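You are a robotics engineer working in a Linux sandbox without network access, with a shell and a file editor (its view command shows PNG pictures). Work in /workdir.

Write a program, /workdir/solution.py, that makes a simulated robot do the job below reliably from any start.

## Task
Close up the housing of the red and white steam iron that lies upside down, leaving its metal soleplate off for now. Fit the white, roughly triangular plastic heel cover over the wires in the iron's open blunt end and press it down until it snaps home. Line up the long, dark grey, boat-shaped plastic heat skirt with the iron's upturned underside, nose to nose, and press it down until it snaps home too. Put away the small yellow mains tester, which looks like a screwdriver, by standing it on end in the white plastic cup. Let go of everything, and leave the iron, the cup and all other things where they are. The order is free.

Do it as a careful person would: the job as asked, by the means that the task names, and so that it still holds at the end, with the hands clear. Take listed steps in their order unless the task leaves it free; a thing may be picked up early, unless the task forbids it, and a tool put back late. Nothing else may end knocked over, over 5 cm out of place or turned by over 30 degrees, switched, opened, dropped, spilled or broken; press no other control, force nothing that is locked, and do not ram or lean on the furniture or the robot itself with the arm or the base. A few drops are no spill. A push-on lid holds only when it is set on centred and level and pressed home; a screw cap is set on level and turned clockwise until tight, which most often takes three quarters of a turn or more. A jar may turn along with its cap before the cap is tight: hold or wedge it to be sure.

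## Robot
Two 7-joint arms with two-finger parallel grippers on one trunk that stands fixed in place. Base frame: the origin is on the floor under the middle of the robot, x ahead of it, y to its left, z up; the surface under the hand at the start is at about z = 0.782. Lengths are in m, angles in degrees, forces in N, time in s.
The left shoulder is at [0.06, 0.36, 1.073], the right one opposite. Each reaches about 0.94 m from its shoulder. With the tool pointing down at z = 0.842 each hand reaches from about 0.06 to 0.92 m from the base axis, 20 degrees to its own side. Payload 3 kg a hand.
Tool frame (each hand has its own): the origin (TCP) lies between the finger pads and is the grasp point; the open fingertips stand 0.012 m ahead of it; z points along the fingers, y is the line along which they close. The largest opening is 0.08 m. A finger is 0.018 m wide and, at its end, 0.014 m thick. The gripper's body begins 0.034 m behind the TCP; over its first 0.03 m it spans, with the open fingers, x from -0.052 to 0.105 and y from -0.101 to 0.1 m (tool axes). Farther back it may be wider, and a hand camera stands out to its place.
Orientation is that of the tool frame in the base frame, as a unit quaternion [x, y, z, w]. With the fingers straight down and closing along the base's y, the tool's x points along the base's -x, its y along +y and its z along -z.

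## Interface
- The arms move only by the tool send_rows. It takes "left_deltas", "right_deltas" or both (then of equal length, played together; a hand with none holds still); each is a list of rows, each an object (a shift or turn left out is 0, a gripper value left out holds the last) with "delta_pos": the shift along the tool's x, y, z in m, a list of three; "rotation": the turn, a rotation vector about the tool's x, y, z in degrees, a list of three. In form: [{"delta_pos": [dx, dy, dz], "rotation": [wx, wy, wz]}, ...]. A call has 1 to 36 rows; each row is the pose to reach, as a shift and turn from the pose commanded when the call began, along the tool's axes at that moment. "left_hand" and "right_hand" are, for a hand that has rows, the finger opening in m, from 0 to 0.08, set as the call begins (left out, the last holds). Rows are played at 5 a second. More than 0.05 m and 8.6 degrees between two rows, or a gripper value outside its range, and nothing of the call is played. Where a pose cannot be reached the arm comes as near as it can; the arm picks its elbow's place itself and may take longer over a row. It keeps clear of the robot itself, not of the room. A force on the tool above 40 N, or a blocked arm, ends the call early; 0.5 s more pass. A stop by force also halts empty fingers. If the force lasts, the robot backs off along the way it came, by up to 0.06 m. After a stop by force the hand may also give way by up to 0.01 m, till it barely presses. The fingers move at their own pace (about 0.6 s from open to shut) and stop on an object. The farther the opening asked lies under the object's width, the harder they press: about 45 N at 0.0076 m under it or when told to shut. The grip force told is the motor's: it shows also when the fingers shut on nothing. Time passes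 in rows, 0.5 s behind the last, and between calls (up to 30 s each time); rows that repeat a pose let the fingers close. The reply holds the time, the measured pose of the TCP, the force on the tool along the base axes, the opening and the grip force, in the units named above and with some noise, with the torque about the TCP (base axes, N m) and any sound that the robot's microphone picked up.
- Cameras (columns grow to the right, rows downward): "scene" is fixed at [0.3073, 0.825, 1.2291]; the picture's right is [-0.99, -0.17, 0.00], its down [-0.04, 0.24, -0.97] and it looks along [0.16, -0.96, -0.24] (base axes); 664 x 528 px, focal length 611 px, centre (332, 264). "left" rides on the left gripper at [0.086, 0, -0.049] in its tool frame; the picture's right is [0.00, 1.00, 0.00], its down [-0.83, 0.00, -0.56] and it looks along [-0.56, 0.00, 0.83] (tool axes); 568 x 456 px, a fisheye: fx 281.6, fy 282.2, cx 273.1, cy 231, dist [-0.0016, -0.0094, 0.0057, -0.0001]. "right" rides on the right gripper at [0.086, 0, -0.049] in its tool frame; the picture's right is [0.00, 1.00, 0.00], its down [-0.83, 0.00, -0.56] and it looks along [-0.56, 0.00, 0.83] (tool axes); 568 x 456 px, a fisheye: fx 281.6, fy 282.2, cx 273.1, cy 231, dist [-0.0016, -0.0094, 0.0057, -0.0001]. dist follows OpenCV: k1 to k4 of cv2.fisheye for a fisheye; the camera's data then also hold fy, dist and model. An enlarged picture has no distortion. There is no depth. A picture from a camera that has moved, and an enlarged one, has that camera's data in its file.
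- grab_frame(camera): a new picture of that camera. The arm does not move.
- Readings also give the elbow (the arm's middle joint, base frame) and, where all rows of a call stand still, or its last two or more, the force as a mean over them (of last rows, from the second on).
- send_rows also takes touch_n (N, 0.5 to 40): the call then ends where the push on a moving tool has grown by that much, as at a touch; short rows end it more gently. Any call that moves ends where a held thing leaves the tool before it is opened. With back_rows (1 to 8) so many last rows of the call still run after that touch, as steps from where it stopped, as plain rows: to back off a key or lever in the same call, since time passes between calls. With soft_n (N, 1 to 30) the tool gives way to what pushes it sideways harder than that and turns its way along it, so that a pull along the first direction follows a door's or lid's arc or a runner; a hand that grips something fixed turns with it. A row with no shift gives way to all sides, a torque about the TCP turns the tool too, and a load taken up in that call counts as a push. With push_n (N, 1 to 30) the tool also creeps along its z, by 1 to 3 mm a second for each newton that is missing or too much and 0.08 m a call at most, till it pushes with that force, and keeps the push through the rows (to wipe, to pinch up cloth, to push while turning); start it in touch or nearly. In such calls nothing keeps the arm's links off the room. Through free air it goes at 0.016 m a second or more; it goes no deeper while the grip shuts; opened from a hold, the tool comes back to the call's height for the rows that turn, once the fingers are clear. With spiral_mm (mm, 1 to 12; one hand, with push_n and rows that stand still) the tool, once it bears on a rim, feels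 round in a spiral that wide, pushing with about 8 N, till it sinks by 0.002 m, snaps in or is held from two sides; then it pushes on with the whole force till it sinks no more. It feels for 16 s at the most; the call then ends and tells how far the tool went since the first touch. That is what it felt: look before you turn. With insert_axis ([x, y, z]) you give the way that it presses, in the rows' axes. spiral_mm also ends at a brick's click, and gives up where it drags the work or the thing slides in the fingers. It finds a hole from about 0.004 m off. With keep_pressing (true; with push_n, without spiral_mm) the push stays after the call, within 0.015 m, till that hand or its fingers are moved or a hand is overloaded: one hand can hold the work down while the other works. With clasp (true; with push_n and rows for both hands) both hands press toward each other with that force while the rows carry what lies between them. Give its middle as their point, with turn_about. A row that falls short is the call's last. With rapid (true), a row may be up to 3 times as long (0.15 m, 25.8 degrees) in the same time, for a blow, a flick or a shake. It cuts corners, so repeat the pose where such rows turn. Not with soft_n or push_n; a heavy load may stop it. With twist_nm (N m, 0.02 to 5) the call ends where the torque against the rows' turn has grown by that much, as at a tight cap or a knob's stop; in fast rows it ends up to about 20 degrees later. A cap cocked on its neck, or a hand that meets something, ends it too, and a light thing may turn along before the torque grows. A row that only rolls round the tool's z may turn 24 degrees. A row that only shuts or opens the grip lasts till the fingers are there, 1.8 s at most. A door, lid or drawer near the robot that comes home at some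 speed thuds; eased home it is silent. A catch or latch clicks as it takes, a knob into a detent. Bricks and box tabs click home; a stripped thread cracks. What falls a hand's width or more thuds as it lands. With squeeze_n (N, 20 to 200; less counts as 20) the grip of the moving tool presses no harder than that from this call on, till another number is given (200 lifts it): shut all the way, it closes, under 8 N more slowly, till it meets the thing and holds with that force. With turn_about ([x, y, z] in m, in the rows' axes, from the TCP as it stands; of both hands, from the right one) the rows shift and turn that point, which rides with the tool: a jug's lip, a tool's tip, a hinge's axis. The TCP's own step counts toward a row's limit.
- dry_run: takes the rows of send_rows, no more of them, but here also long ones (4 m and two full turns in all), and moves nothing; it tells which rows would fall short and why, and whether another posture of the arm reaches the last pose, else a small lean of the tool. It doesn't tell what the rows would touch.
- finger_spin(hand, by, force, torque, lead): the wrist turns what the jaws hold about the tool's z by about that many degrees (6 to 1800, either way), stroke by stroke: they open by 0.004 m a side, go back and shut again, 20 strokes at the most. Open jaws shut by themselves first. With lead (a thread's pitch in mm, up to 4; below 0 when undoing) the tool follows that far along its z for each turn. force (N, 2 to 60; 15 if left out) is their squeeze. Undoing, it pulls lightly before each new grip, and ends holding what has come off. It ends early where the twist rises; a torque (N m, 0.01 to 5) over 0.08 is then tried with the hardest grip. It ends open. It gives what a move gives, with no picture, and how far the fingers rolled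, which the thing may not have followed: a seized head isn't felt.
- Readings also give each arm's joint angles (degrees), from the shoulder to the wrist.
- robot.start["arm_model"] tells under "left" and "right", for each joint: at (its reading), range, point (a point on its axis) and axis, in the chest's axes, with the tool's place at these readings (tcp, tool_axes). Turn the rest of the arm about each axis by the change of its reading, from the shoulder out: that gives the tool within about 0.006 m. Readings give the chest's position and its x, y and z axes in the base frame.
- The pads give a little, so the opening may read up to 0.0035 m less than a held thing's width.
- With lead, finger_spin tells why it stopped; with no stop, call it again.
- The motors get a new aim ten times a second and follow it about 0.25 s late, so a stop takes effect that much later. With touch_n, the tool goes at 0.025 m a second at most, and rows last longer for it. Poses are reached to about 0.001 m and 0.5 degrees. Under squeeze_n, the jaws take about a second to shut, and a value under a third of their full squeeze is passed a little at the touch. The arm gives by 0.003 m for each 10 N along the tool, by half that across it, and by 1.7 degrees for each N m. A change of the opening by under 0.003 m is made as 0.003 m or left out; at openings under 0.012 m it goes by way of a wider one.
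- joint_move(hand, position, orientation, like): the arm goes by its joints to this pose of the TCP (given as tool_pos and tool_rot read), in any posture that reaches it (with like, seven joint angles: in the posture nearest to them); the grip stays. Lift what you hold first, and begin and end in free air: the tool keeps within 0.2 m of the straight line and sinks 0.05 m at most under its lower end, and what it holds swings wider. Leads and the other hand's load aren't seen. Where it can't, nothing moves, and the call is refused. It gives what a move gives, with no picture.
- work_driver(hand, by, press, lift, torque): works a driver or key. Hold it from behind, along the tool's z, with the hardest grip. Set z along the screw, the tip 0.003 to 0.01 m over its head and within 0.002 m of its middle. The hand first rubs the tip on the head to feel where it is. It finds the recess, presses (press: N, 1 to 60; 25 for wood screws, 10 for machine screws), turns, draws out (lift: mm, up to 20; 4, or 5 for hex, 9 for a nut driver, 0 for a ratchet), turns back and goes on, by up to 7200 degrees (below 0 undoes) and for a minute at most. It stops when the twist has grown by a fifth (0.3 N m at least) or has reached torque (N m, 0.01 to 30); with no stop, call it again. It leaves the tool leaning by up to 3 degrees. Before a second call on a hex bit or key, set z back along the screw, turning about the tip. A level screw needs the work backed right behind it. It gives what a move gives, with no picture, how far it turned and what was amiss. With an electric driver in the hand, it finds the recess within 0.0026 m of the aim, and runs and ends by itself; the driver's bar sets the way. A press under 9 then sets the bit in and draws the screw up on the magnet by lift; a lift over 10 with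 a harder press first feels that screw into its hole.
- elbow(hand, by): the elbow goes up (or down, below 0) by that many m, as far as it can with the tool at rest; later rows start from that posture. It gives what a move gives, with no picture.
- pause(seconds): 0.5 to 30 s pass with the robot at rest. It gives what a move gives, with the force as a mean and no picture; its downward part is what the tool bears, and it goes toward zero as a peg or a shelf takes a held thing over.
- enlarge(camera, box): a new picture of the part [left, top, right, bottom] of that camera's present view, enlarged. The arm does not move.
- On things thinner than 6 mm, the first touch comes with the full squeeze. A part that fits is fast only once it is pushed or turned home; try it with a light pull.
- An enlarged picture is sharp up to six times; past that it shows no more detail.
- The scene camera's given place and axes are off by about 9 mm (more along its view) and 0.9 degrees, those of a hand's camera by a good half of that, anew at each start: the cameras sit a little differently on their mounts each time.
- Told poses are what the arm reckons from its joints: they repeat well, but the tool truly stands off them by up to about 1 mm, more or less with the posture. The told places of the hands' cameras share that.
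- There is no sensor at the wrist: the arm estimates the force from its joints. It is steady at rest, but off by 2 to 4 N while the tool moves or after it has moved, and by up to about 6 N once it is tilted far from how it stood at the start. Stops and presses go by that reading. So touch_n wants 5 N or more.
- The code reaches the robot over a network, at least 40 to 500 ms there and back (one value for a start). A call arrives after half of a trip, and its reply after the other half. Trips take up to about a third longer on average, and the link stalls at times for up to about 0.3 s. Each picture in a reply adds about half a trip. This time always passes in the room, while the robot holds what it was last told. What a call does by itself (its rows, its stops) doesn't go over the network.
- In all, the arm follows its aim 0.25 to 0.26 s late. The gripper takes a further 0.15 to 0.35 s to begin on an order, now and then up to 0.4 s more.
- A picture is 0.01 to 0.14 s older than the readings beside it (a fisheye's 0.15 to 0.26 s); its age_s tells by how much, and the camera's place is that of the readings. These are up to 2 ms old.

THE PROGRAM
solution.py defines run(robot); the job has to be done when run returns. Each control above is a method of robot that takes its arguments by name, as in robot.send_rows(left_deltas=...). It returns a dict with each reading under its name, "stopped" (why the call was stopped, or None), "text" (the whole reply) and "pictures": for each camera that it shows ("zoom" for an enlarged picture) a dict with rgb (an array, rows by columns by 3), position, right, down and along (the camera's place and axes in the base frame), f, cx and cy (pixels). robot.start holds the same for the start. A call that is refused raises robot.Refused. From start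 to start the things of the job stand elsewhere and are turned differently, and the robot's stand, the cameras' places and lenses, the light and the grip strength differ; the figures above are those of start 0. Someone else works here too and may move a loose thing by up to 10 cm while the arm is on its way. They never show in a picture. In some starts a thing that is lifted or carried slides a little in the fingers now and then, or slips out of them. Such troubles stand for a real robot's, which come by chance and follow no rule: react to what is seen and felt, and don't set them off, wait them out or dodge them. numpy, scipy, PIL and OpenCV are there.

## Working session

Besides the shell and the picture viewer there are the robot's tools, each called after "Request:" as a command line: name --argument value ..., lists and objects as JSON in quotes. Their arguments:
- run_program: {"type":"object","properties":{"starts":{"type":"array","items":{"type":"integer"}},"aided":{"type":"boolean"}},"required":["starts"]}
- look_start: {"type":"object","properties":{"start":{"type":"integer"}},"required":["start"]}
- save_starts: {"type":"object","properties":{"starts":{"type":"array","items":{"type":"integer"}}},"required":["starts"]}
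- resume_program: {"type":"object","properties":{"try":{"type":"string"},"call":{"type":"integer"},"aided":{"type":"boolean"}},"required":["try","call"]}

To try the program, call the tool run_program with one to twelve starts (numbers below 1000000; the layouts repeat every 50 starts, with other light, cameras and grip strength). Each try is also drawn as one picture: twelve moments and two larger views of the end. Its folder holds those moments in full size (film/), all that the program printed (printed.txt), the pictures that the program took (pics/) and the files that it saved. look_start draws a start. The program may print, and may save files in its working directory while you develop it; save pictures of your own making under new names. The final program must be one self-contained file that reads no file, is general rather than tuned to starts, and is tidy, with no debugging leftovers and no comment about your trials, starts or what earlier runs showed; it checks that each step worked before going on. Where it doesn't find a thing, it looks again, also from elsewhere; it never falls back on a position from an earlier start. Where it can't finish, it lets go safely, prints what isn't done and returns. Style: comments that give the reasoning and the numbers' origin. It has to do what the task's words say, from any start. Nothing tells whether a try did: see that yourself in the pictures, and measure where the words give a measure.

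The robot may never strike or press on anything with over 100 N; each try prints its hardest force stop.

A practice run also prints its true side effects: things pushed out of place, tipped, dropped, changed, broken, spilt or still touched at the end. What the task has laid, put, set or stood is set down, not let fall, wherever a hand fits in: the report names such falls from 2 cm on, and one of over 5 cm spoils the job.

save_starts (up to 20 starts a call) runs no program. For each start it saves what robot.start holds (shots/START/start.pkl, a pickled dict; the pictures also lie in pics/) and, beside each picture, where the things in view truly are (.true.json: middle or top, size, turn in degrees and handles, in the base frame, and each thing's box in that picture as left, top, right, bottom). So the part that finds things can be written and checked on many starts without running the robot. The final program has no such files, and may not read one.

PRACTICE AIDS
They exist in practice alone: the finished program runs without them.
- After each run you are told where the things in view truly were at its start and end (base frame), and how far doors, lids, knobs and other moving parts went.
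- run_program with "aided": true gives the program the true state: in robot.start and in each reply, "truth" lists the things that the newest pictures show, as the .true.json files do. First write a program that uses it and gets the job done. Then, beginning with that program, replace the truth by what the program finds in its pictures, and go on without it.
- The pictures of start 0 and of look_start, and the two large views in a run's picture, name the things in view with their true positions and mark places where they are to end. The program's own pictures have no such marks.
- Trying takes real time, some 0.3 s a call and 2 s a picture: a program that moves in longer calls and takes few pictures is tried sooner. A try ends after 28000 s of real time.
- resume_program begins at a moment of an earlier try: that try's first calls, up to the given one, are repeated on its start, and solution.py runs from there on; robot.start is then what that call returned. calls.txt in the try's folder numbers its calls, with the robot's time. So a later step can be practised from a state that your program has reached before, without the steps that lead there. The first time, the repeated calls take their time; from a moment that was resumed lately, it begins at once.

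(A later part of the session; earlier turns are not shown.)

```bash
cd /workdir; cat src/p3.py
```

```text
# -------------------------------------------------------------------------------------------------------- cameras

# The hand camera in the tool frame (z along its view, y down its picture), from the robot's description.
MOUNT = axes((-0.5621, 0, 0.8271), (-0.8271, 0, -0.5621), (0.086, 0, -0.049))
# Heights of the table and of the board on which the iron lies.
TABLE, BOARD = 0.782, 0.806
# An edge counts half where the logarithm of the colour changes by this much a pixel, a few times the grain.
FAINT = 0.03


class View:
    """One picture of a hand camera, with the pose and the lens of that camera."""

    def __init__(self, picture, tool, hand):
        self.rgb, self.tool, self.hand = picture['rgb'], tool, hand
        self.T = self.told = axes(picture['along'], picture['down'], place(tool @ MOUNT))
        self.focal = np.array([picture['f'], picture.get('fy', picture['f'])])
        self.centre = np.array([picture['cx'], picture['cy']])
        self.dist = picture['dist'] if picture.get('model') == 'fisheye' else None

    def correct(self, error):
        """Allow for the mount's shift and turn (tool axes) and for the offset of the whole arm (base axes)."""
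        turned = self.tool @ spin(error[3:6]) @ inverse(self.tool) @ self.told
        self.T = pose(turned[:3, :3], place(self.told) + self.tool[:3, :3] @ error[:3] + error[6:])
        return self

    @property
    def eye(self):
        return place(self.T)

    def colours(self):
        """Brightness, redness and yellowness as logarithms, whose steps do not depend on light or colour cast."""
        r, g, b = np.log(cv2.GaussianBlur(self.rgb.astype(np.float32), (0, 0), 0.7) + 12).transpose(2, 0, 1)
        return np.dstack([(r + g + b) / 3, r - g, (r + g) / 2 - b])

    def bend(self, theta):
        return np.polyval(np.r_[self.dist[::-1], 1.0], theta * theta)

    def project(self, points):
        p = (points - self.eye) @ self.T[:3, :3]
        if self.dist is None:
            scale = 1 / np.maximum(p[..., 2], 1e-4)
        else:
            off_axis = np.hypot(p[..., 0], p[..., 1]) + 1e-12
            theta = np.arctan2(off_axis, p[..., 2])
            scale = theta * self.bend(theta) / off_axis
        return self.centre + self.focal * p[..., :2] * scale[..., None]

    def rays(self, pixels):
        """Directions, in the base frame, of pixels of a whole (fisheye) picture."""
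        flat = (pixels - self.centre) / self.focal
        bent = theta = np.linalg.norm(flat, axis=-1, keepdims=True) + 1e-12
        for _ in range(4):
            theta = bent / self.bend(theta)
        return np.concatenate([flat / bent * np.sin(theta), np.cos(theta)], -1) @ self.T[:3, :3].T

    def inside(self, pixels, margin=6):
        return ((pixels > margin) & (pixels < np.array(self.rgb.shape[1::-1]) - 1 - margin)).all(-1)


def viewpoint(eye, target, right):
    """The tool pose that puts the camera at eye, looking at target, with about this direction as its right."""
    along = unit(np.subtract(target, eye))
    return axes(along, np.cross(along, right), eye) @ inverse(MOUNT)


def grid(xs, ys, z):
    x, y = np.meshgrid(xs, ys)
    return np.stack([x, y, np.full_like(x, z)], -1)


def sample(image, pixels, interpolation=cv2.INTER_LINEAR):
    return cv2.remap(image, pixels.astype(np.float32), None, interpolation, borderMode=cv2.BORDER_REPLICATE)


def yellow(view):
    """The tester's yellowness is 0.7 and more; the board and the brass parts stay under 0.5."""
    return view.colours[..., 2] > 0.55


def pale(view):
    """White plastic is at least a third as bright as the brightest things, and less coloured than the board."""
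    bright, *hue = view.colours.transpose(2, 0, 1)
    return (bright > np.percentile(bright, 97) - 1) & (np.hypot(*hue) < 0.2)


def shows_as(colour, view, points):
    """Which of the points have this colour in the view."""
    pixels = view.project(points)
    return (sample(np.float32(colour(view)), pixels[None])[0] > 0.5) & view.inside(pixels)


def keypoints(view, cell=0.0008):
    """SIFT points, taken in a plan view of the bench so that they look alike from all sides."""
    plane = grid(np.arange(0.35, 1.0, cell), np.arange(-0.35, 0.3, cell), BOARD)
    pixels = view.project(plane)
    plan = sample(cv2.cvtColor(view.rgb, cv2.COLOR_RGB2GRAY), pixels, cv2.INTER_CUBIC)
    mask = cv2.erode(view.inside(pixels).astype(np.uint8), np.ones((15, 15)))
    found, codes = cv2.SIFT_create(2500, contrastThreshold=0.02).detectAndCompute(cv2.createCLAHE(2.0).apply(plan), mask)
    offsets = np.array([(*k.pt, 0) for k in found]).reshape(-1, 3) * cell
    return view.project(plane[0, 0] + offsets), codes


def ray_gaps(a, b, pixels_a, pixels_b):
    """By how much the rays of matched pixels miss each other, and at what height they pass."""
    ray_a, ray_b = a.rays(pixels_a), b.rays(pixels_b)
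    normal, base = np.cross(ray_a, ray_b), b.eye - a.eye
    sine = np.linalg.norm(normal, axis=1) + 1e-9
    reach = np.sum(np.cross(base, ray_b) * normal, 1) / sine ** 2
    return normal @ base / sine, a.eye[2] + reach * ray_a[:, 2]


def calibrate(views):
    """Find both mounts' errors, and the left arm's offset from the right, that make the views' rays meet.

    The mounts are told only to about 5 mm and half a degree, while the parts must be set to within 2 mm.
    Returns the errors by hand, as View.correct takes them, and the median gap that is left between rays.
    """
    keys = [(view, *keypoints(view)) for view in views]
    keys = [key for key in keys if len(key[1]) > 20]
    pairs = []
    for i, (a, points_a, codes_a) in enumerate(keys):
        for b, points_b, codes_b in keys[:i]:
            clear = [m for m, second in cv2.BFMatcher().knnMatch(codes_a, codes_b, k=2)
                     if m.distance < 0.75 * second.distance]
            in_a, in_b = points_a[[m.queryIdx for m in clear]], points_b[[m.trainIdx for m in clear]]
            gap, height = ray_gaps(a, b, in_a, in_b)
            plausible = (np.abs(gap) < 0.03) & (np.abs(height - BOARD) < 0.11)
            if plausible.sum() > 5:
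                pairs.append((a, b, in_a[plausible], in_b[plausible]))

    def by_hand(x):
        return {'left': x[:9], 'right': np.r_[x[9:], 0, 0, 0]}

    def misfit(x):
        for view in views:
            view.correct(by_hand(x)[view.hand])
        return np.concatenate([ray_gaps(*pair)[0] * 1000 for pair in pairs] + [x / 0.02])

    x = np.zeros(15)
    for tolerance in (3, 1, 0.4):  # mm: false matches lose their weight step by step
        x = least_squares(misfit, x, loss='cauchy', f_scale=tolerance, x_scale=0.01).x
    return by_hand(x), np.median(np.abs(misfit(x))) / 1000 if pairs else np.inf


# ------------------------------------------------------------------------------------- finding models in pictures

def outline(model, eye):
    """For each piece of a placed model: where it shows from this eye, which way is left of it, and if it shows."""
    sight = unit(model[:, POINT] - eye)
    left = np.cross(model[:, TANGENT], sight)
    sine = np.linalg.norm(left, axis=1) + 1e-9
    left /= sine[:, None]
    # Cones wider than a half space belong to outlines, and are measured square to the edge.
    limit = model[:, CONE] * np.where(model[:, CONE] < 0, sine, 1)
    shows = (-np.sum(model[:, FACING] * sight, 1) >= limit) & (sine > 0.4)
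    return model[:, POINT] + left * model[:, RADIUS, None], left, shows


def edge_field(view, step, blur):
    """The picture's edges as complex numbers of size 0 to 1 that point uphill (for ANY: at twice the angle)."""
    image = (view.colours @ np.float32(step))[..., None] if any(step) else view.colours
    down, right = np.gradient(image, axis=(0, 1))
    slope, power = right + 1j * down, np.sum(right ** 2 + down ** 2, 2) + FAINT ** 2
    field = slope[..., 0] / np.sqrt(power) if any(step) else np.sum(slope ** 2, 2) / power
    return cv2.GaussianBlur(np.dstack([field.real, field.imag]), (0, 0), blur)


def search(model, start, plane, views, span, turns, cell):
    """Slide the model from start by up to span in plane's x and y, at all these turns about plane's z.

    Returns the three poses at which the most edges of the pictures run along the model's.
    """
    model = placed(inverse(plane) @ start, model)
    steps, border = int(span / cell), int(np.linalg.norm(model[:, :2], axis=1).max() / cell) + 6
    ticks, size = cell * np.arange(-steps - border, steps + border + 1), 2 * steps + 1

    @functools.cache
    def fields(step):
        return [edge_field(v, step, 0.6 * cell * v.focal[0] / np.linalg.norm(v.eye - place(start))) for v in views]

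    # Pieces in the same layer of cells that look alike and show in the same views share one map of support.
    eyes, layers = apply(inverse(plane), [view.eye for view in views]), {}
    for t, degrees in enumerate(turns):
        turned = placed(turn('z', degrees), model)
        shown = np.transpose([outline(turned, eye)[2] for eye in eyes])
        cells = np.round(outline(turned, eyes.mean(0))[0] / cell).astype(int) + (border, border, 0)
        for piece, (i, j, height), shows in zip(turned, cells, shown):
            if shows.any():
                kind = tuple(np.round(piece[TANGENT] * 4)), tuple(np.flatnonzero(shows))
                layers.setdefault((height, tuple(piece[STEP])), {}).setdefault(kind, []).append((t, i, j))

    score = np.zeros((len(turns), size, size), np.float32)
    for (height, step), kinds in layers.items():
        points, seen = apply(plane, grid(ticks, ticks, height * cell)), {}
        for k in {k for _, showing in kinds for k in showing}:
            # The edges that view k shows in this layer, and how its pixels move along the plane's three axes.
            pixels = views[k].project(points)
            seen[k] = (sample(fields(step)[k], pixels).view(np.complex64)[..., 0] * views[k].inside(pixels),
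                       np.complex64([(views[k].project(points + 1e-4 * axis) - pixels) @ (1, 1j)
                                     for axis in plane[:3, :3].T]))
        for (tangent, showing), cells in kinds.items():
            support = 0
            for found, moves in map(seen.get, showing):
                undo = 1j * np.tensordot(np.float32(tangent), moves, 1).conj()  # turns the piece's left to angle 0
                support = support + (found * (undo / (np.abs(undo) + 1e-9)) ** (1 if any(step) else 2)).real
            for t, i, j in cells:
                score[t] += support[j:j + size, i:i + size]
    peaks = np.argwhere(score == maximum_filter(score, 7))
    peaks = peaks[np.argsort(-score[tuple(peaks.T)])[:3]]
    return [plane @ shift((i - steps) * cell, (j - steps) * cell) @ turn('z', turns[t]) @ inverse(plane) @ start
            for t, j, i in peaks]


def probe(view, model, reach):
    """Look for the picture's edge within about reach to the left and right of each piece of a placed model.

    Returns, for the pieces that show: their points, their left, the edge's offset, its strength (0 to 1), and the
    offset's uncertainty (0.3 mm for the model and half a pixel for the picture).
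    """
    points, left, shows = outline(model, view.eye)
    shows &= view.inside(view.project(points))
    if not shows.any():
        return None
    model, points, left = model[shows], points[shows], left[shows]
    pixel = np.linalg.norm(points - view.eye, axis=1, keepdims=True) / view.focal[0]
    width = np.maximum(reach / pixel, 1.2)
    count = int(4 * width.max()) + 3
    offsets = np.arange(-count, count + 1) / 2
    lines = points[:, None] + (left * pixel)[:, None] * offsets[:, None]
    along = (model[:, TANGENT] * pixel)[:, None]
    profile = np.mean([sample(view.colours, view.project(lines + k * along)) for k in (-1.5, 0, 1.5)], 0)
    slope = (profile[:, 3:-1] - profile[:, 1:-3]) / 2 + (profile[:, 4:] - profile[:, :-4]) / 4
    slope = np.where(model[:, STEP].any(1)[:, None], np.einsum('ijk,ik->ij', slope, model[:, STEP]),
                     np.linalg.norm(slope, axis=2))
    before, peak, after, offsets = slope[:, :-2], slope[:, 1:-1], slope[:, 2:], offsets[3:-3]
    is_edge = (peak >= before) & (peak > after) & (peak > 0)
    strength = np.where(is_edge, (1 + peak) * peak ** 2 / (peak ** 2 + FAINT ** 2), 0)
    best = np.argmax(strength * np.exp(-0.5 * (offsets / width) ** 2), 1)
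    before, peak, after, strength = (a[np.arange(len(best)), best] for a in (before, peak, after, strength))
    vertex = np.clip((before - after) / np.minimum(before - 2 * peak + after, -1e-9), -1, 1) / 4
    pixel = pixel[:, 0]
    return points, left, (offsets[best] + vertex) * pixel, np.minimum(strength, 1), np.hypot(0.0003, pixel / 2)


def refine(bodies, views, hand=None):
    """Fit bodies, each a model, a rough pose and its slack, to the same views.

    The slack says how far the pose may be off: three shifts and three turns (radians) in the body's own axes.
    Arms stand off their readings by about a millimetre, so each view may shift as a whole, except those of the hand
    that is going to act. Returns the poses and, for each, the share of its edges that the pictures bear out.
    """
    poses, first = [body[1] for body in bodies], 6 * len(bodies)
    slack = np.concatenate([body[2] for body in bodies] + [[0.0002 if v.hand == hand else 0.0015] * 3 for v in views])
    total = np.zeros(len(slack))
    for reach in (0.003, 0.002, 0.0012, 0.0007, 0.0005):
        hits = []
        for k, (model, _, _) in enumerate(bodies):
            for i, view in enumerate(views):
                own = slice(first + 3 * i, first + 3 * i + 3)
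                T = shift(*total[own]) @ poses[k]
                if hit := probe(view, placed(T, model), reach):
                    points, left, *measured = hit
                    local = left @ T[:3, :3]
                    effect = np.zeros((len(points), len(slack)))
                    effect[:, 6 * k:6 * k + 6] = np.c_[local, np.cross(apply(inverse(T), points), local)]
                    effect[:, own] = left
                    hits.append((np.full(len(points), k), effect, *measured))
        if not hits:
            return poses, np.zeros(len(bodies))
        owner, effect, offset, strength, noise = map(np.concatenate, zip(*hits))
        change = np.zeros(len(slack))
        for _ in range(5):
            # Pieces that disagree with the rest lose their weight. Neighbours err alike, so four count as one.
            outlying = 1 + ((offset - effect @ change) / np.maximum(noise, reach / 2)) ** 2
            weighted = effect.T * strength / (2 * noise * outlying) ** 2
            change = np.linalg.solve(weighted @ effect + np.diag(slack ** -2), weighted @ offset - total / slack ** 2)
        total += change
        poses = [T @ shift(*step[:3]) @ spin(step[3:]) for T, step in zip(poses, change[:first].reshape(-1, 6))]
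    borne_out = strength * np.exp(-0.5 * ((offset - effect @ change) / noise) ** 2)
    return poses, np.array([borne_out[owner == k].sum() / max(20, np.sum(owner == k)) for k in range(len(bodies))])


def best_fit(model, guesses, slack, views, hand=None):
    """Refine each guess; return the best pose and its share of edges borne out."""
    fits = [refine([(model, guess, slack)], views, hand) for guess in guesses]
    poses, shares = max(fits, key=lambda fit: fit[1][0])
    return poses[0], shares[0]


def newly_pale(before, after):
    """Mark what has turned white or pale grey between two whole pictures from nearly the same pose."""
    pixels = np.dstack(np.meshgrid(*map(np.arange, after.rgb.shape[1::-1])))
    change = after.colours - sample(before.colours, before.project(after.eye + 0.4 * after.rays(pixels)))
    change -= np.median(change, axis=(0, 1))  # the exposure
    change = cv2.blur(np.maximum(change[..., 0], 2 * np.hypot(change[..., 1], change[..., 2])), (3, 3))
    marked = np.float32((change > 0.07) & pale(after))  # about three times the grain
    return cv2.GaussianBlur(cv2.morphologyEx(marked, cv2.MORPH_OPEN, np.ones((3, 3))), (0, 0), 1.5)


def fill_masks(corners, masks, views, climbers=200, steps=25):
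    """Poses, best first, in which a plate covers the most of what the masks mark and the least of the rest.

    The plate's corners are those of its upper face, anticlockwise. Each pose is climbed to by ever smaller random
    steps, from a place that most of the views mark.
    """
    def covered(view, running_sum):
        # Where the plate's side shows, the outline is that of its far face, and elsewhere that of the near one.
        eyes = np.einsum('nij,ni->nj', turns, view.eye - places)[:, None]
        side = -np.sign(np.sum(outward * (eyes - corners), 2) * eyes[..., 2])
        points = corners * np.dstack([np.ones_like(side)] * 2 + [side])
        pixels = view.project(points @ turns.transpose(0, 2, 1) + places[:, None])
        # The sum over a polygon is that of the running sums along its outline (Green's theorem).
        following = np.roll(pixels, -1, 1)
        middles, rises = (pixels + following) / 2, (following - pixels)[..., 1]
        return -np.sum(sample(running_sum, middles) * rises, 1) * np.sign(eyes[:, 0, 2])

    outward = np.cross(np.roll(corners, -1, 0) - np.roll(corners, 1, 0), UP)
    running_sums = [np.cumsum(mask - 0.4, 1) for mask in masks]  # under a half, since parts may be hidden
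    rng, bench = np.random.default_rng(0), [(0.3, -0.55, TABLE), (1.05, 0.35, TABLE + 0.15)]
    places = rng.uniform(*bench, (20000, 3))
    around = places[:, None] + rng.normal(0, 0.01, (8, 3))
    marked = sum(sample(mask, view.project(around)).sum(1) for mask, view in zip(masks, views))
    turns, places = Rotation.random(climbers, rng).as_matrix(), places[np.argsort(-marked)[:climbers]]
    for spread in np.geomspace(1, 0.02, 40):
        step = rng.normal(0, spread, (steps * climbers, 6))
        step[:climbers] = 0
        turns = Rotation.from_rotvec(step[:, :3]).as_matrix() @ np.tile(turns, (steps, 1, 1))
        places = np.clip(np.tile(places, (steps, 1)) + 0.04 * step[:, 3:], *bench)
        score = sum(map(covered, views, running_sums))
        best = score.reshape(steps, climbers).argmax(0) * climbers + np.arange(climbers)
        turns, places, score = turns[best], places[best], score[best]
    return [pose(turns[k], places[k]) for k in np.argsort(-score)]
```

```bash
cd /workdir; cat src/p4.py
```

```text
# ----------------------------------------------------------------------------------------------------------- arms

# Fingers straight down, closing along y, with the camera toward the robot. This turn is its own inverse.
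DOWN = turn('y', 180)
# A hand at this height clears the iron, the tallest thing on the bench, by 0.1 m.
CRUISE = 1.06
# The force reading is off by up to 4 N in motion, so a touch has to be stronger than that.
TOUCH = 7


class Setback(Exception):
    """A step has not gone as it should, and has to be begun again."""


class Grip(NamedTuple):
    """A way to hold a thing."""
    pose: np.ndarray   # of the tool, in the thing's frame
    opening: float     # of the fingers before and after
    thickness: tuple   # the least and the most that they may read when shut
    slack: np.ndarray  # how the thing can shift and turn in them, as refine takes it
    entry: float = 0   # the open hand comes down this far along its x from the pose, and then slides in


class Link:
    """The robot's controls, with the newest readings and a count of the snaps heard, less the pops that undid them."""

    def __init__(self, robot):
        self.robot, self.readings, self.snaps = robot, dict(robot.start), 0
        self.arms = Arm(self, 'left'), Arm(self, 'right')

    def call(self, control, **arguments):
        try:
            reply = getattr(self.robot, control)(**arguments)
        except self.robot.Refused as why:
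            raise Setback(f'{control} was refused: {why}') from None
        self.readings.update(reply)
        heard = reply['text'].partition('heard:')[2].partition('\n')[0]
        self.snaps += heard.count('snap') - heard.count('pop')
        return reply


class Arm:
    """One arm with its gripper and camera. Its poses are in the calibrated frame that both arms share."""

    def __init__(self, link, name):
        self.link, self.name = link, name
        self.side = 1 if name == 'left' else -1
        self.error = np.zeros(9)
        self.lens = link.readings['pictures'].get(name)
        self.load = None  # the thing in the fingers,
        self.grip = None  # the way it was taken,
        self.hold = None  # and the tool's pose in its frame as last measured

    def reading(self, what):
        return self.link.readings[f'{self.name}_{what}']

    @property
    def told(self):
        return pose(Rotation.from_quat(self.reading('tool_rot')).as_matrix(), self.reading('tool_pos'))

    @property
    def pose(self):
        return shift(*self.error[6:]) @ self.told

    @property
    def load_pose(self):
        return self.pose @ inverse(self.hold)

    def twist(self, T):
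        """Split an orientation into the wrist's twist from the middle of its range (degrees) and the tool's lean.

        The last joint turns 166 degrees each way from a heading of 64 degrees toward the other arm; a hand that
        leans toward that arm gets further round. Paths are laid in these terms, so that they never try to go round
        through the joint's stop.
        """
        _, _, z, w = Rotation.from_matrix((T @ DOWN)[:3, :3]).as_quat()
        heading, least = np.degrees(2 * np.arctan2(z, w)), 20 * self.side - 180
        return (heading + 64 * self.side - least) % 360 + least, rotvec(T @ DOWN @ turn('z', -heading))

    def path(self, waypoints, step):
        """Poses from here through the waypoints, no more than step and 8.3 degrees (a row's limit: 8.6) apart."""
        poses, a = [], self.pose
        for b in waypoints:
            (twist_a, lean_a), (twist_b, lean_b) = self.twist(a), self.twist(b)

            def between(t):
                return (shift(*place(a) + t * (place(b) - place(a))) @ spin(lean_a + t * (lean_b - lean_a))
                        @ turn('z', twist_a + t * (twist_b - twist_a) - 64 * self.side) @ DOWN)

            degrees = 10 * max(angle(between(t), between(t + 0.1)) for t in (0, 0.45, 0.9))
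            count = int(max(np.linalg.norm(place(b) - place(a)) / step, degrees / 8.3)) + 1
            poses += [between(t) for t in np.arange(1, count + 1) / count]
            a = b
        return poses

    def rows(self, start, poses):
        rows, before = [], np.zeros(3)
        for step in inverse(start) @ np.array(poses):
            turned = np.degrees(rotvec(step))
            if np.linalg.norm(turned - before) > 180:  # go on past a half turn, not round the other way
                turned -= 360 * unit(turned)
            rows.append({'delta_pos': place(step).tolist(), 'rotation': turned.tolist()})
            before = turned
        return {f'{self.name}_deltas': rows}

    def send(self, start, poses, width=None, touch=None):
        """Play poses as rows, and check that the load is still there. Returns why the call stopped, if it did."""
        options = {key: value for key, value in ((f'{self.name}_hand', width), ('touch_n', touch)) if value is not None}
        stopped = self.link.call('send_rows', **self.rows(start, poses), **options)['stopped']
        for arm in self.link.arms:
            arm.check_load()
        return stopped

    def check_load(self):
        told_so = f'({self.name} hand): the held thing left' in self.link.readings['text']
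        if self.load and (told_so or self.reading('width') < self.grip.thickness[0]):
            thing, thing.pose, thing.astray, self.load = self.load, self.load_pose, True, None
            raise Setback(f'the {thing.name} slipped out of the {self.name} hand')

    def move(self, *waypoints, step=0.04, width=None, touch=None):
        """Go through the waypoints. Returns whether it ended early at a touch, which only touch allows."""
        start, poses = self.pose, self.path(waypoints, step) + [waypoints[-1]] * 2
        for first in range(0, len(poses), 36):
            part = poses[first:first + 36]
            if stopped := self.send(start, part, width, touch):
                if touch:
                    return True
                raise Setback(f'the {self.name} arm was {stopped}')
            start, width = part[-1], None
        if not near(self.pose, waypoints[-1], 0.008, 4):
            raise Setback(f'the {self.name} arm fell short of its goal')
        return False

    def flight(self, goal):
        """Waypoints to a goal: straight if it is close by, else over everything."""
        if near(self.pose, goal, 0.04, 15):
            return [goal]
        return [shift(z=max(0, CRUISE - T[2, 3])) @ T for T in (self.pose, goal)] + [goal]

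    def fly(self, goal, width=None):
        if width is not None or not near(self.pose, goal, 0.002, 1):
            self.move(*self.flight(goal), width=width)

    def reaches(self, goal):
        if abs(self.twist(goal)[0]) > 155:
            return False
        poses = self.path(self.flight(goal), 0.1)
        poses = poses[::-int(np.ceil(len(poses) / 36))][::-1]
        return 'short by' not in self.link.call('dry_run', **self.rows(self.pose, poses))['text']

    def park(self):
        """Go high up in front of its own shoulder, out of the other arm's way."""
        goal = shift(0.55, 0.42 * self.side, 1.15) @ turn('z', -64 * self.side) @ DOWN
        try:
            self.fly(goal)
        except Setback:  # a stretched arm cannot go straight up, but it can draw in toward a point over its shoulder
            self.nudge(0.1 * unit((0.06, 0.36 * self.side, 1.4) - place(self.pose)))
            self.fly(goal)

    def nudge(self, way):
        """Shift the empty hand slowly by this vector, or by as much of it as the arm can reach."""
        goal = shift(*way) @ self.pose
        self.send(self.pose, self.path([goal], 0.02) + [goal])

    def carry(self, *poses, **options):
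        """Like move, with the waypoints given for the load."""
        return self.move(*(T @ self.hold for T in poses), **options)

    def set_fingers(self, width):
        """Five rows at rest cover the gripper's delay and its travel. Returns why it stopped early, if it did."""
        rows = self.rows(self.pose, [self.pose] * 5)
        return self.link.call('send_rows', **rows, **{f'{self.name}_hand': width})['stopped']

    def close_on(self, thing, grip):
        """Grip the thing where the hand now is, and check by the opening that it holds the part that was meant."""
        if self.set_fingers(0.0) or not grip.thickness[0] <= self.reading('width') <= grip.thickness[1]:
            self.set_fingers(grip.opening)
            raise Setback(f'the {self.name} hand missed the {thing.name}')
        self.load, self.grip, self.hold = thing, grip, inverse(thing.pose) @ self.pose

    def release(self, distance):
        """Let go, and back out along the fingers."""
        self.load.pose, self.load = self.load_pose, None
        self.set_fingers(self.grip.opening)
        self.nudge(-distance * self.pose[:3, 2])

    def set_down(self, depth):
        """Lower the load by up to depth until it touches, and let go."""
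        self.move(shift(z=-depth) @ self.pose, step=0.005, touch=TOUCH)
        self.release(0.04)

    def press_home(self):
        """Press straight down in steps of 2 mm until a snap is heard; then ease off. Returns whether it snapped.

        Push fits take 30 N at the most, and these are home within 7 mm. The arm gives by about a millimetre for each
        newton here, so the steps raise the force gently, and what the tool has not followed has to be taken back.
        """
        snaps, top, sent = self.link.snaps, self.pose[2, 3], 0.0
        while (self.link.snaps == snaps and self.reading('wrist_force')[2] < 33 and sent < 0.05
               and top - self.pose[2, 3] < 0.012):
            if self.send(self.pose, [mm(z=-2) @ self.pose] * 2):
                return self.link.snaps > snaps
            sent += 0.002
        self.send(self.pose, [shift(z=sent - (top - self.pose[2, 3])) @ self.pose] * 3)
        return self.link.snaps > snaps

    def look(self, target=None, radius=None):
        """Take a picture: the whole view, or an enlargement of what lies within radius of the target."""
        if target is None or self.lens is None:
            picture = self.lens = self.link.call('grab_frame', camera=self.name)['pictures'][self.name]
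        else:
            whole = View(self.lens, self.told, self.name)
            whole.T = self.pose @ MOUNT
            middle = whole.project(np.asarray(target))
            half = whole.focal[0] * np.arctan(radius / np.linalg.norm(target - whole.eye))
            box = np.clip([middle - half, middle + half], 0, np.array(whole.rgb.shape[1::-1]) - 1)
            picture = self.link.call('enlarge', camera=self.name, box=box.astype(int).ravel().tolist())['pictures']['zoom']
        return View(picture, self.told, self.name).correct(self.error)

    def watch(self, frame, eye):
        """Put the camera at eye (mm in frame), facing frame's origin, with the hand above it, clear of the bench."""
        eye = apply(frame, np.array(eye) / 1000)
        self.fly(viewpoint(eye, place(frame), np.cross(UP, place(frame) - eye)))
```

```bash
cd /workdir; sed -n 1,330p src/p5.py
```

```text
# -------------------------------------------------------------------------------------------------------- the job

# Where the two parts sit on the housing once they are home, measured in pictures of the closed iron.
SKIRT_SEAT = mm(18.7, 1, 61) @ turn('z', 0.3)
COVER_SEAT = mm(-147, 0, 2) @ turn('y', 90)

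# Slack for refine, in m and radians. A thing at rest is level, but the cover tips by up to 2 degrees on its bar.
RESTING = np.array([0.02, 0.02, 0.001, 0.002, 0.002, 0.2])
ROCKING = np.array([0.02, 0.02, 0.0015, 0.02, 0.02, 0.2])
FREE = np.array([0.02, 0.02, 0.02, 0.1, 0.1, 0.2])
KNOWN = np.array([0.0007, 0.0007, 0.0016, 0.007, 0.007, 0.007])
ALONG_X = np.array([0.006, 0.0003, 0.0003, 0.002, 0.002, 0.002])

# A gripped thing can slide and turn only in the plane of the pads, which gives each grip its slack. The iron lies
# near the end of the arms' reach, so the hand works on it leaning toward its left flank, which faces the robot.
# The skirt is too wide for the jaws, but has an upright tab of 2.5 x 22 x 21 mm at its rear end.
BY_TAB = Grip(mm(-121, 5, 23.5) @ turn('x', -35) @ turn('z', 90) @ DOWN, 0.02, (0.0015, 0.005),
              np.array([0.001, 0.004, 0.004, 0.006, 0.02, 0.01]))
# Shut fingertips press on its floor here, inside the rim that bears it, so that it does not tip.
SKIRT_PRESS = mm(-65, 20, 26) @ turn('x', -45) @ turn('z', 90) @ DOWN
# The cover goes on upright, held from above by its bar. The inner finger has to end above the housing's rear wall,
# or it is wedged in between the two.
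BY_BAR = Grip(mm(-63.5, 3, 0) @ turn('y', -90) @ turn('x', -25) @ turn('z', 90) @ DOWN, 0.03, (0.011, 0.017),
              np.array([0.004, 0.004, 0.001, 0.01, 0.01, 0.05]))
# No grip from the table gives that, so the left hand picks it up and hands it over. If it lies hollow side up, it is
# taken by its wall. If not, the only parallel faces are those of the bar's ends, which project by 4 mm; the inner
# finger is slid up to the wall for that. The first grip of each list is the one that suits the handover.
BY_WALL = [Grip(mm(x, y, 8 + abs(lean) / 10) @ turn('z', heading + half_turn) @ DOWN @ turn('y', lean), 0.018 + wall,
                (wall - 0.002, wall + 0.003), np.array([0.004, 0.0015, 0.004, 0.015, 0.05, 0.03]))
           for lean in (0, 30, -15) for half_turn in (0, 180)
           for x, y, heading, wall in ((15, -37, 20, 0.004), (15, 37, -20, 0.004), (-58.3, 0, 90, 0.008),
                                       (56.5, 0, 90, 0.012))]
BY_END = [Grip(mm(-58.3, -63.5 * side, -7.5) @ turn('z', -90 * side * outward), 0.022, (0.006, 0.011),
               np.array([0.0015, 0.002, 0.004, 0.05, 0.015, 0.03]), 0.004 * outward)
          for outward in (1, -1) for side in (1, -1)]
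# After a fall it may lean on something. Then it is taken by its faces, wherever its edge is free.
BY_EDGE = [Grip(mm(x, y, 0) @ turn('z', inward + lean) @ turn('y', 90) @ turn('z', roll), 0.032, (0.007, 0.017), FREE)
           for lean in (0, 20, -20, 40, -40) for roll in (90, -90)
           for x, y, inward in ((57, 0, 180), (15, 35, -115), (15, -35, 115), (-58, 55, -50), (-58, -55, 50),
                                (-60, 25, 0), (-60, 0, 0), (-60, -25, 0))]
# It is handed over above the bare mat, tip down, with the gripped side toward the left arm.
HANDOVER = shift(0.56, 0.04, 0.92) @ turn('z', 75) @ turn('y', 70)
HANDOVER_BY_WALL, HANDOVER_BY_END = HANDOVER @ turn('z', 15), HANDOVER @ turn('x', 180)
# The tester is taken with the fingertips 2 mm over the table. For the cup, it is taken at the end of its handle, and
# the hand leans toward that end, so that it still comes from above when the tester is upright.
BY_HANDLE = [Grip(mm(x, 0, 8.8) @ turn('y', -lean) @ turn('z', half_turn) @ DOWN, 0.03, (0.009, 0.016),
                  np.array([0.01, 0.001, 0.01, 0.001, 0.1, 0.02]))
             for x, lean, half_turn in ((-56, 12, 180), (-30, 0, 180), (-30, 0, 0))]

# A right fit bears out 0.5 to 0.95 of a model's edges, a wrong one under 0.35.
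ENOUGH = 0.4
# Eye, target and heading of the right camera's views of the bench; the left takes their mirror images.
# The wide range of headings is what tells an error of the mount from a shift of the scene.
SURVEY = [((0.42, -0.08, 1.15), (0.48, -0.03, 0.78), 0), ((0.45, -0.10, 1.00), (0.78, -0.06, 0.82), 0),
          ((0.60, 0.09, 1.12), (0.64, -0.03, 0.80), -50), ((0.64, -0.30, 1.10), (0.68, -0.03, 0.80), 90),
          ((0.78, -0.10, 1.20), (0.64, -0.04, 0.80), 140), ((0.80, -0.08, 1.22), (0.86, -0.05, 0.85), 140)]
# The bench is searched in squares round these points, since which edges show depends on where a thing lies.
PATCHES = [(x, y) for y in (0, -0.36, 0.36) for x in (0.44, 0.86)]
# Points on the gripper's body and camera, in the tool frame.
HAND = np.vstack([grid((-0.035, 0.0, 0.035), np.linspace(-0.1, 0.1, 9), z).reshape(-1, 3) for z in (-0.034, -0.08)]
                 + [grid((0.065, 0.105), (-0.025, 0.025), z).reshape(-1, 3) for z in (-0.034, -0.07)])
# The way from the iron to the peg on its board's front edge, which is 54 mm high and so can meet a low hand's body.
PEG = np.array([-0.245, 0.154, 0])
FINGERTIPS = grid((-0.009, 0.009), (-0.025, 0.025), 0.012).reshape(-1, 3)


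class Thing:
    """Something to be found: its model, the heights at which its origin can rest, and what is known of it.

    So plain a shape as the cover's or the tester's is matched by clutter too, so its core has to have its colour.
    The ways to pick it up are each an arm and a grip. The job can go on from a wanted one; a spare one only serves
    to lay the thing down where a wanted one is possible.
    """

    def __init__(self, name, model, heights, wanted=(), spare=(), turns=range(0, 360, 4), slack=RESTING,
                 colour=None, core=None):
        self.name, self.model, self.heights, self.turns, self.slack = name, model, heights, turns, slack
        self.colour, self.core = colour, core
        self.wanted, self.ways = wanted, [*wanted, *spare]
        self.pose = None     # where it was last known to be
        self.astray = False  # whether it has since fallen or been moved
        self.tumbled = []    # the views that show it, if it has come to rest in some other way than flat
        self.home = None     # where it was first found, which is a clear place to put it down
        self.failed = []     # the numbers of the ways that have failed since it was last picked up
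        self.laid = []       # the ways in which it has been put back, of which the least used are tried first
        self.presses = 0     # how often it has been pressed
        self.done = False

    @property
    def aside(self):
        """A part that twice has not snapped is set this far (mm) to one side of where its seat seems to be."""
        return (0, 0, 1.3, -1.3)[self.presses % 4]


class Job:
    def __init__(self, robot):
        self.link = Link(robot)
        left, right = self.left, self.right = self.link.arms
        self.housing = Thing('iron', HOUSING, [BOARD + 0.061])
        self.skirt = Thing('heat skirt', SKIRT, [BOARD + 0.122, BOARD, TABLE], [(right, BY_TAB)])
        self.cover = Thing('heel cover', COVER[len(HOLLOW):], [TABLE + 0.007],
                           [(left, BY_WALL[0]), (left, BY_END[0]), (right, BY_BAR)],
                           itertools.product((left, right), BY_WALL + BY_END + BY_EDGE),
                           slack=ROCKING, colour=pale, core=np.vstack([0.4 * FACE, 0.75 * FACE]))
        self.tester = Thing('mains tester', TESTER, [TABLE + 0.0065, BOARD + 0.0065],
                            [(right, BY_HANDLE[0])], itertools.product((right, left), BY_HANDLE[1:]),
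                            colour=yellow, core=np.outer(np.linspace(-0.06, 0.035, 20), (1, 0, 0)))
        self.cup = Thing('cup', CUP, [TABLE], turns=[0])
        self.overview, self.before_cover, self.calibrated = [], [], False

    def other(self, arm):
        return self.right if arm is self.left else self.left

    # ---- finding things

    def sweep(self, arm):
        """Look the bench over with one arm, while the other keeps out of the way."""
        self.other(arm).park()
        views, mirror = [], np.array([1, -arm.side, 1])
        for eye, target, heading in SURVEY:
            goal = viewpoint(mirror * eye, mirror * target, turn('z', -arm.side * heading)[:3, 1])
            (arm.move if views else arm.fly)(goal)
            views.append(arm.look())
        return views

    def survey(self):
        """Calibrate the cameras, unless that has been done, and so get an overview of the bench."""
        if not self.calibrated:
            self.overview = self.sweep(self.left) + self.sweep(self.right)
            errors, gap = calibrate(self.overview)
            if gap > 0.0012:  # the arms' own errors leave gaps of about 0.5 mm
                raise Setback('the cameras could not be calibrated')
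            self.left.error, self.right.error, self.calibrated = errors['left'], errors['right'], True

    def spot(self, thing, views, middles, span, hand=None, enough=ENOUGH):
        """Search the views for the thing at rest within span of the middles. Returns whether it is there."""
        found, share = None, enough
        for height, (x, y, *_) in itertools.product(thing.heights, middles):
            start = shift(x, y, height)
            guesses = search(thing.model, start, start, views, span, thing.turns, 0.003 if span < 0.2 else 0.004)
            if thing.colour:
                guesses = [T for T in guesses
                           if any(shows_as(thing.colour, view, apply(T, thing.core)).mean() > 0.6 for view in views)][:1]
            if guesses and (fit := best_fit(thing.model, guesses, thing.slack, views, hand))[1] > share:
                found, share = fit
            if share > enough + 0.13:
                break
        if found is not None:
            self.note(thing, found, views, hand)
        return found is not None

    def spot_fallen(self, cover):
        """Search for the cover from four sides, since in a single view a tilted one can pass for a flat one.

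        It may lie flat near where it last was, or in any attitude where the bench has turned pale since it was taken.
        """
        views, start = self.look_round(), shift(*place(cover.pose)[:2], cover.heights[0])
        guesses = search(cover.model, start, start, views, 0.2, cover.turns, 0.004)
        guesses += fill_masks(FACE, list(map(newly_pale, self.before_cover, views)), views)[:100]
        found, _ = best_fit(cover.model, guesses, FREE, views)
        found, share = best_fit(cover.model, [found], FREE, views)
        if share > ENOUGH:
            self.note(cover, found, views, None, tumbled=abs(found[2, 2]) < 0.99 or found[2, 3] > TABLE + 0.012)
        return share > ENOUGH

    def spot_strayed(self, thing):
        """Search for a thing near where it was last, in one view after the other."""
        x, y, _ = place(thing.pose)
        arm = self.left if y > -0.05 else self.right
        self.other(arm).park()
        for aside, heading in ((0, 0), (0.08, 60), (-0.08, -60)):
            arm.fly(shift(min(x, 0.72), y + aside, CRUISE + 0.02) @ turn('z', heading) @ DOWN, width=0.08)
            if self.spot(thing, [arm.look((x, y, BOARD), 0.25)], [(x, y)], 0.18, arm.name):
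                return True
        return False

    def note(self, thing, found, views, hand, tumbled=False):
        """Take note of a thing's pose. The cover's outline is the same either way up, so its hollow has to show."""
        if thing is self.cover:
            facing = sum(unit(view.eye - place(found)) @ found[:3, 2] for view in views)
            found = found if facing > 0 else found @ turn('x', 180)
            if best_fit(HOLLOW, [found], KNOWN, views, hand)[1] < ENOUGH:
                found = best_fit(COVER, [found @ turn('x', 180)], FREE if tumbled else thing.slack, views, hand)[0]
        thing.pose, thing.astray, thing.tumbled = found, False, views if tumbled else []
        if thing.home is None:
            thing.home = found

    def look_round(self):
        """Look at the part of the bench over which the cover is carried from four sides, always the same ones."""
        self.left.park()
        views = []
        for bearing in (120, 60, 0, -60):
            self.right.fly(shift(0.72, -0.14, 1.12) @ turn('z', bearing) @ shift(x=-0.14) @ DOWN, width=0.08)
            views.append(self.right.look())
        return views

    def find(self, thing):
        """Look for a thing whose place is not known: where it was last seen, and then all over the bench."""
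        def spotted(views):
            # Seen from afar and from all sides, less of a model is borne out; a closer look always follows.
            return self.spot(thing, views, PATCHES, 0.22, enough=0.3)

        self.survey()
        if thing.astray:
            if (thing is self.cover and self.spot_fallen(thing)) or self.spot_strayed(thing):
                return
        elif thing.pose is not None or spotted(self.overview):
            return
        if not (spotted(self.sweep(self.left)) or spotted(self.sweep(self.right))):
            raise Setback(f'the {thing.name} is not to be seen')

    def track(self, thing, views, hand):
        """Follow a resting thing that has probably stayed where it was, but may have been shifted by 0.1 m."""
        found, share = best_fit(thing.model, [thing.pose], thing.slack, views, hand)
        if share < 0.7:
            guesses = search(thing.model, thing.pose, thing.pose, views, 0.012, range(-6, 7, 2), 0.003)
            found, share = best_fit(thing.model, [found] + guesses, thing.slack, views, hand)
        if share > 0.5:
            self.note(thing, found, views, hand)
        elif not self.spot(thing, views, [place(thing.pose)], 0.13, hand):
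            thing.astray = True
            raise Setback(f'the {thing.name} is no longer where it was')

    def see_in_hand(self, arm, model, views, hand):
        """Measure how the load sits in the fingers, in which it may have slid by up to 25 mm."""
        pads = arm.pose @ turn('x', 90)
        guesses = [arm.load_pose] + search(model, arm.load_pose, pads, views, 0.025, range(-24, 25, 3), 0.002)
        found, share = best_fit(model, guesses, arm.grip.slack, views, hand)
        arm.check_load()
        if share < 0.3:
            raise Setback(f'the {arm.load.name} does not show in the {arm.name} hand')
        arm.load.pose, arm.hold = found, inverse(found) @ arm.pose

    def watch_iron(self):
        self.left.watch(self.housing.pose @ mm(z=20), (100, 290, 70))

    def see_iron(self):
        """Find the iron in pictures from the right hand, which works on it, and from its flank. Returns them."""
        nose, hand = apply(self.housing.pose, (0.13, 0, 0)), place(self.right.pose)
        views = [self.right.look(), self.left.look((nose + hand) / 2, np.linalg.norm(nose - hand) / 2 + 0.03)]
        self.track(self.housing, views, 'right')
        return views

    def see_on_iron(self, part, model, views):
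        """Measure the housing and a part in the same pictures, so that the cameras' errors drop out of their
        relative pose. Returns the part's pose on the housing."""
        right = self.right
        if right.load:
            self.see_in_hand(right, model, views, 'right')
        slack = right.grip.slack if right.load else FREE / 4
        (self.housing.pose, part.pose), (_, share) = refine(
            [(self.housing.model, self.housing.pose, RESTING), (model, part.pose, slack)], views, 'right')
        if right.load:
            right.hold = inverse(part.pose) @ right.pose
        elif share < 0.3:
            part.astray = True
            raise Setback(f'the {part.name} is not where it was left')
        return inverse(self.housing.pose) @ part.pose

    # ---- picking up and putting down

    def at_iron(self, points):
        """Whether any of the points is in the box round the closed iron, or within about 10 mm of it."""
        return (np.abs(apply(inverse(self.housing.pose), points)) < (0.155, 0.07, 0.075)).all(1).any()

    def has_room(self, tool):
        """Whether the hand comes from above, and its body keeps about 10 mm from everything that is known."""
        body, iron = apply(tool, HAND), place(self.housing.home)
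        # The cup, as high as the tester stands in it; the peg; the board with its tools; the table.
        for foot, radius, height in ((place(self.cup.pose), 0.047, 0.135), (iron + PEG, 0.035, 0.06),
                                     (iron, 0.26, 0.05), (iron, np.inf, 0.01)):
            if np.any((np.hypot(*(body - foot)[:, :2].T) < radius) & (body[:, 2] < TABLE + height)):
                return False
        return tool[2, 2] < -0.64 and not self.at_iron(body)

    def way_to(self, thing):
        """The number of a way that has room and is within reach: a wanted one, or else the most upright one."""
        def rank(number):
            tool = thing.pose @ thing.ways[number][1].pose
            doubts = thing.failed.count(number) + self.at_iron(apply(tool, FINGERTIPS))
            return doubts + 1.5 * (number >= len(thing.wanted)), round(tool[2, 2], 1)

        for number in sorted(range(len(thing.ways)), key=rank):
            arm, grip = thing.ways[number]
            if self.has_room(thing.pose @ grip.pose):
                self.other(arm).park()
                if arm.reaches(thing.pose @ grip.pose):
                    return number
        thing.astray = True
        raise Setback(f'no hand can get at the {thing.name}')

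    def approach(self, thing, arm, grip):
        """Come down over a thing in two stages, with a look at each. Returns whether it is still as it was."""
        views = []
        for height in (0.14, 0.04):
            before = thing.pose
            above = shift(z=height) @ before @ grip.pose
            arm.move(*arm.flight(above) if height > 0.1 else [above], width=grip.opening)
            views.append(arm.look())
            if not thing.tumbled:
                self.track(thing, views[-1:], arm.name)
            if not near(before, thing.pose, height / 5, 8):
                return False
        slack = FREE if thing.tumbled else thing.slack
        thing.pose = best_fit(thing.model, [thing.pose], slack, views + thing.tumbled, arm.name)[0]
        return True

    def pick(self, thing):
        """Pick a thing up in one of the wanted ways. If only a spare one is possible, first put it back with that."""
        for _ in range(6):
            for needed in (self.housing, self.cup, thing):
                self.find(needed)
            number = self.way_to(thing)
            arm, grip = thing.ways[number]
            if not self.approach(thing, arm, grip):
                continue
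            thing.failed.append(number)
            thing.astray = bool(thing.tumbled)  # it lies loosely, so the least touch may shift it
            goal = thing.pose @ grip.pose
            goal = shift(z=max(0, TABLE + 0.002 - apply(goal, FINGERTIPS)[:, 2].min())) @ goal
            entry = goal @ shift(x=grip.entry)
            arm.move(entry @ shift(z=-0.03), entry, goal, step=0.003, touch=TOUCH)
            if not near(arm.pose, goal, 0.0025):
                raise Setback(f'something is in the way at the {thing.name}')
            arm.close_on(thing, grip)
            thing.failed, thing.astray, thing.tumbled = [], False, []
            if number < len(thing.wanted):
                return
            self.put_back(arm)
        raise Setback(f'the {thing.name} could not be picked up in a way that serves')
```

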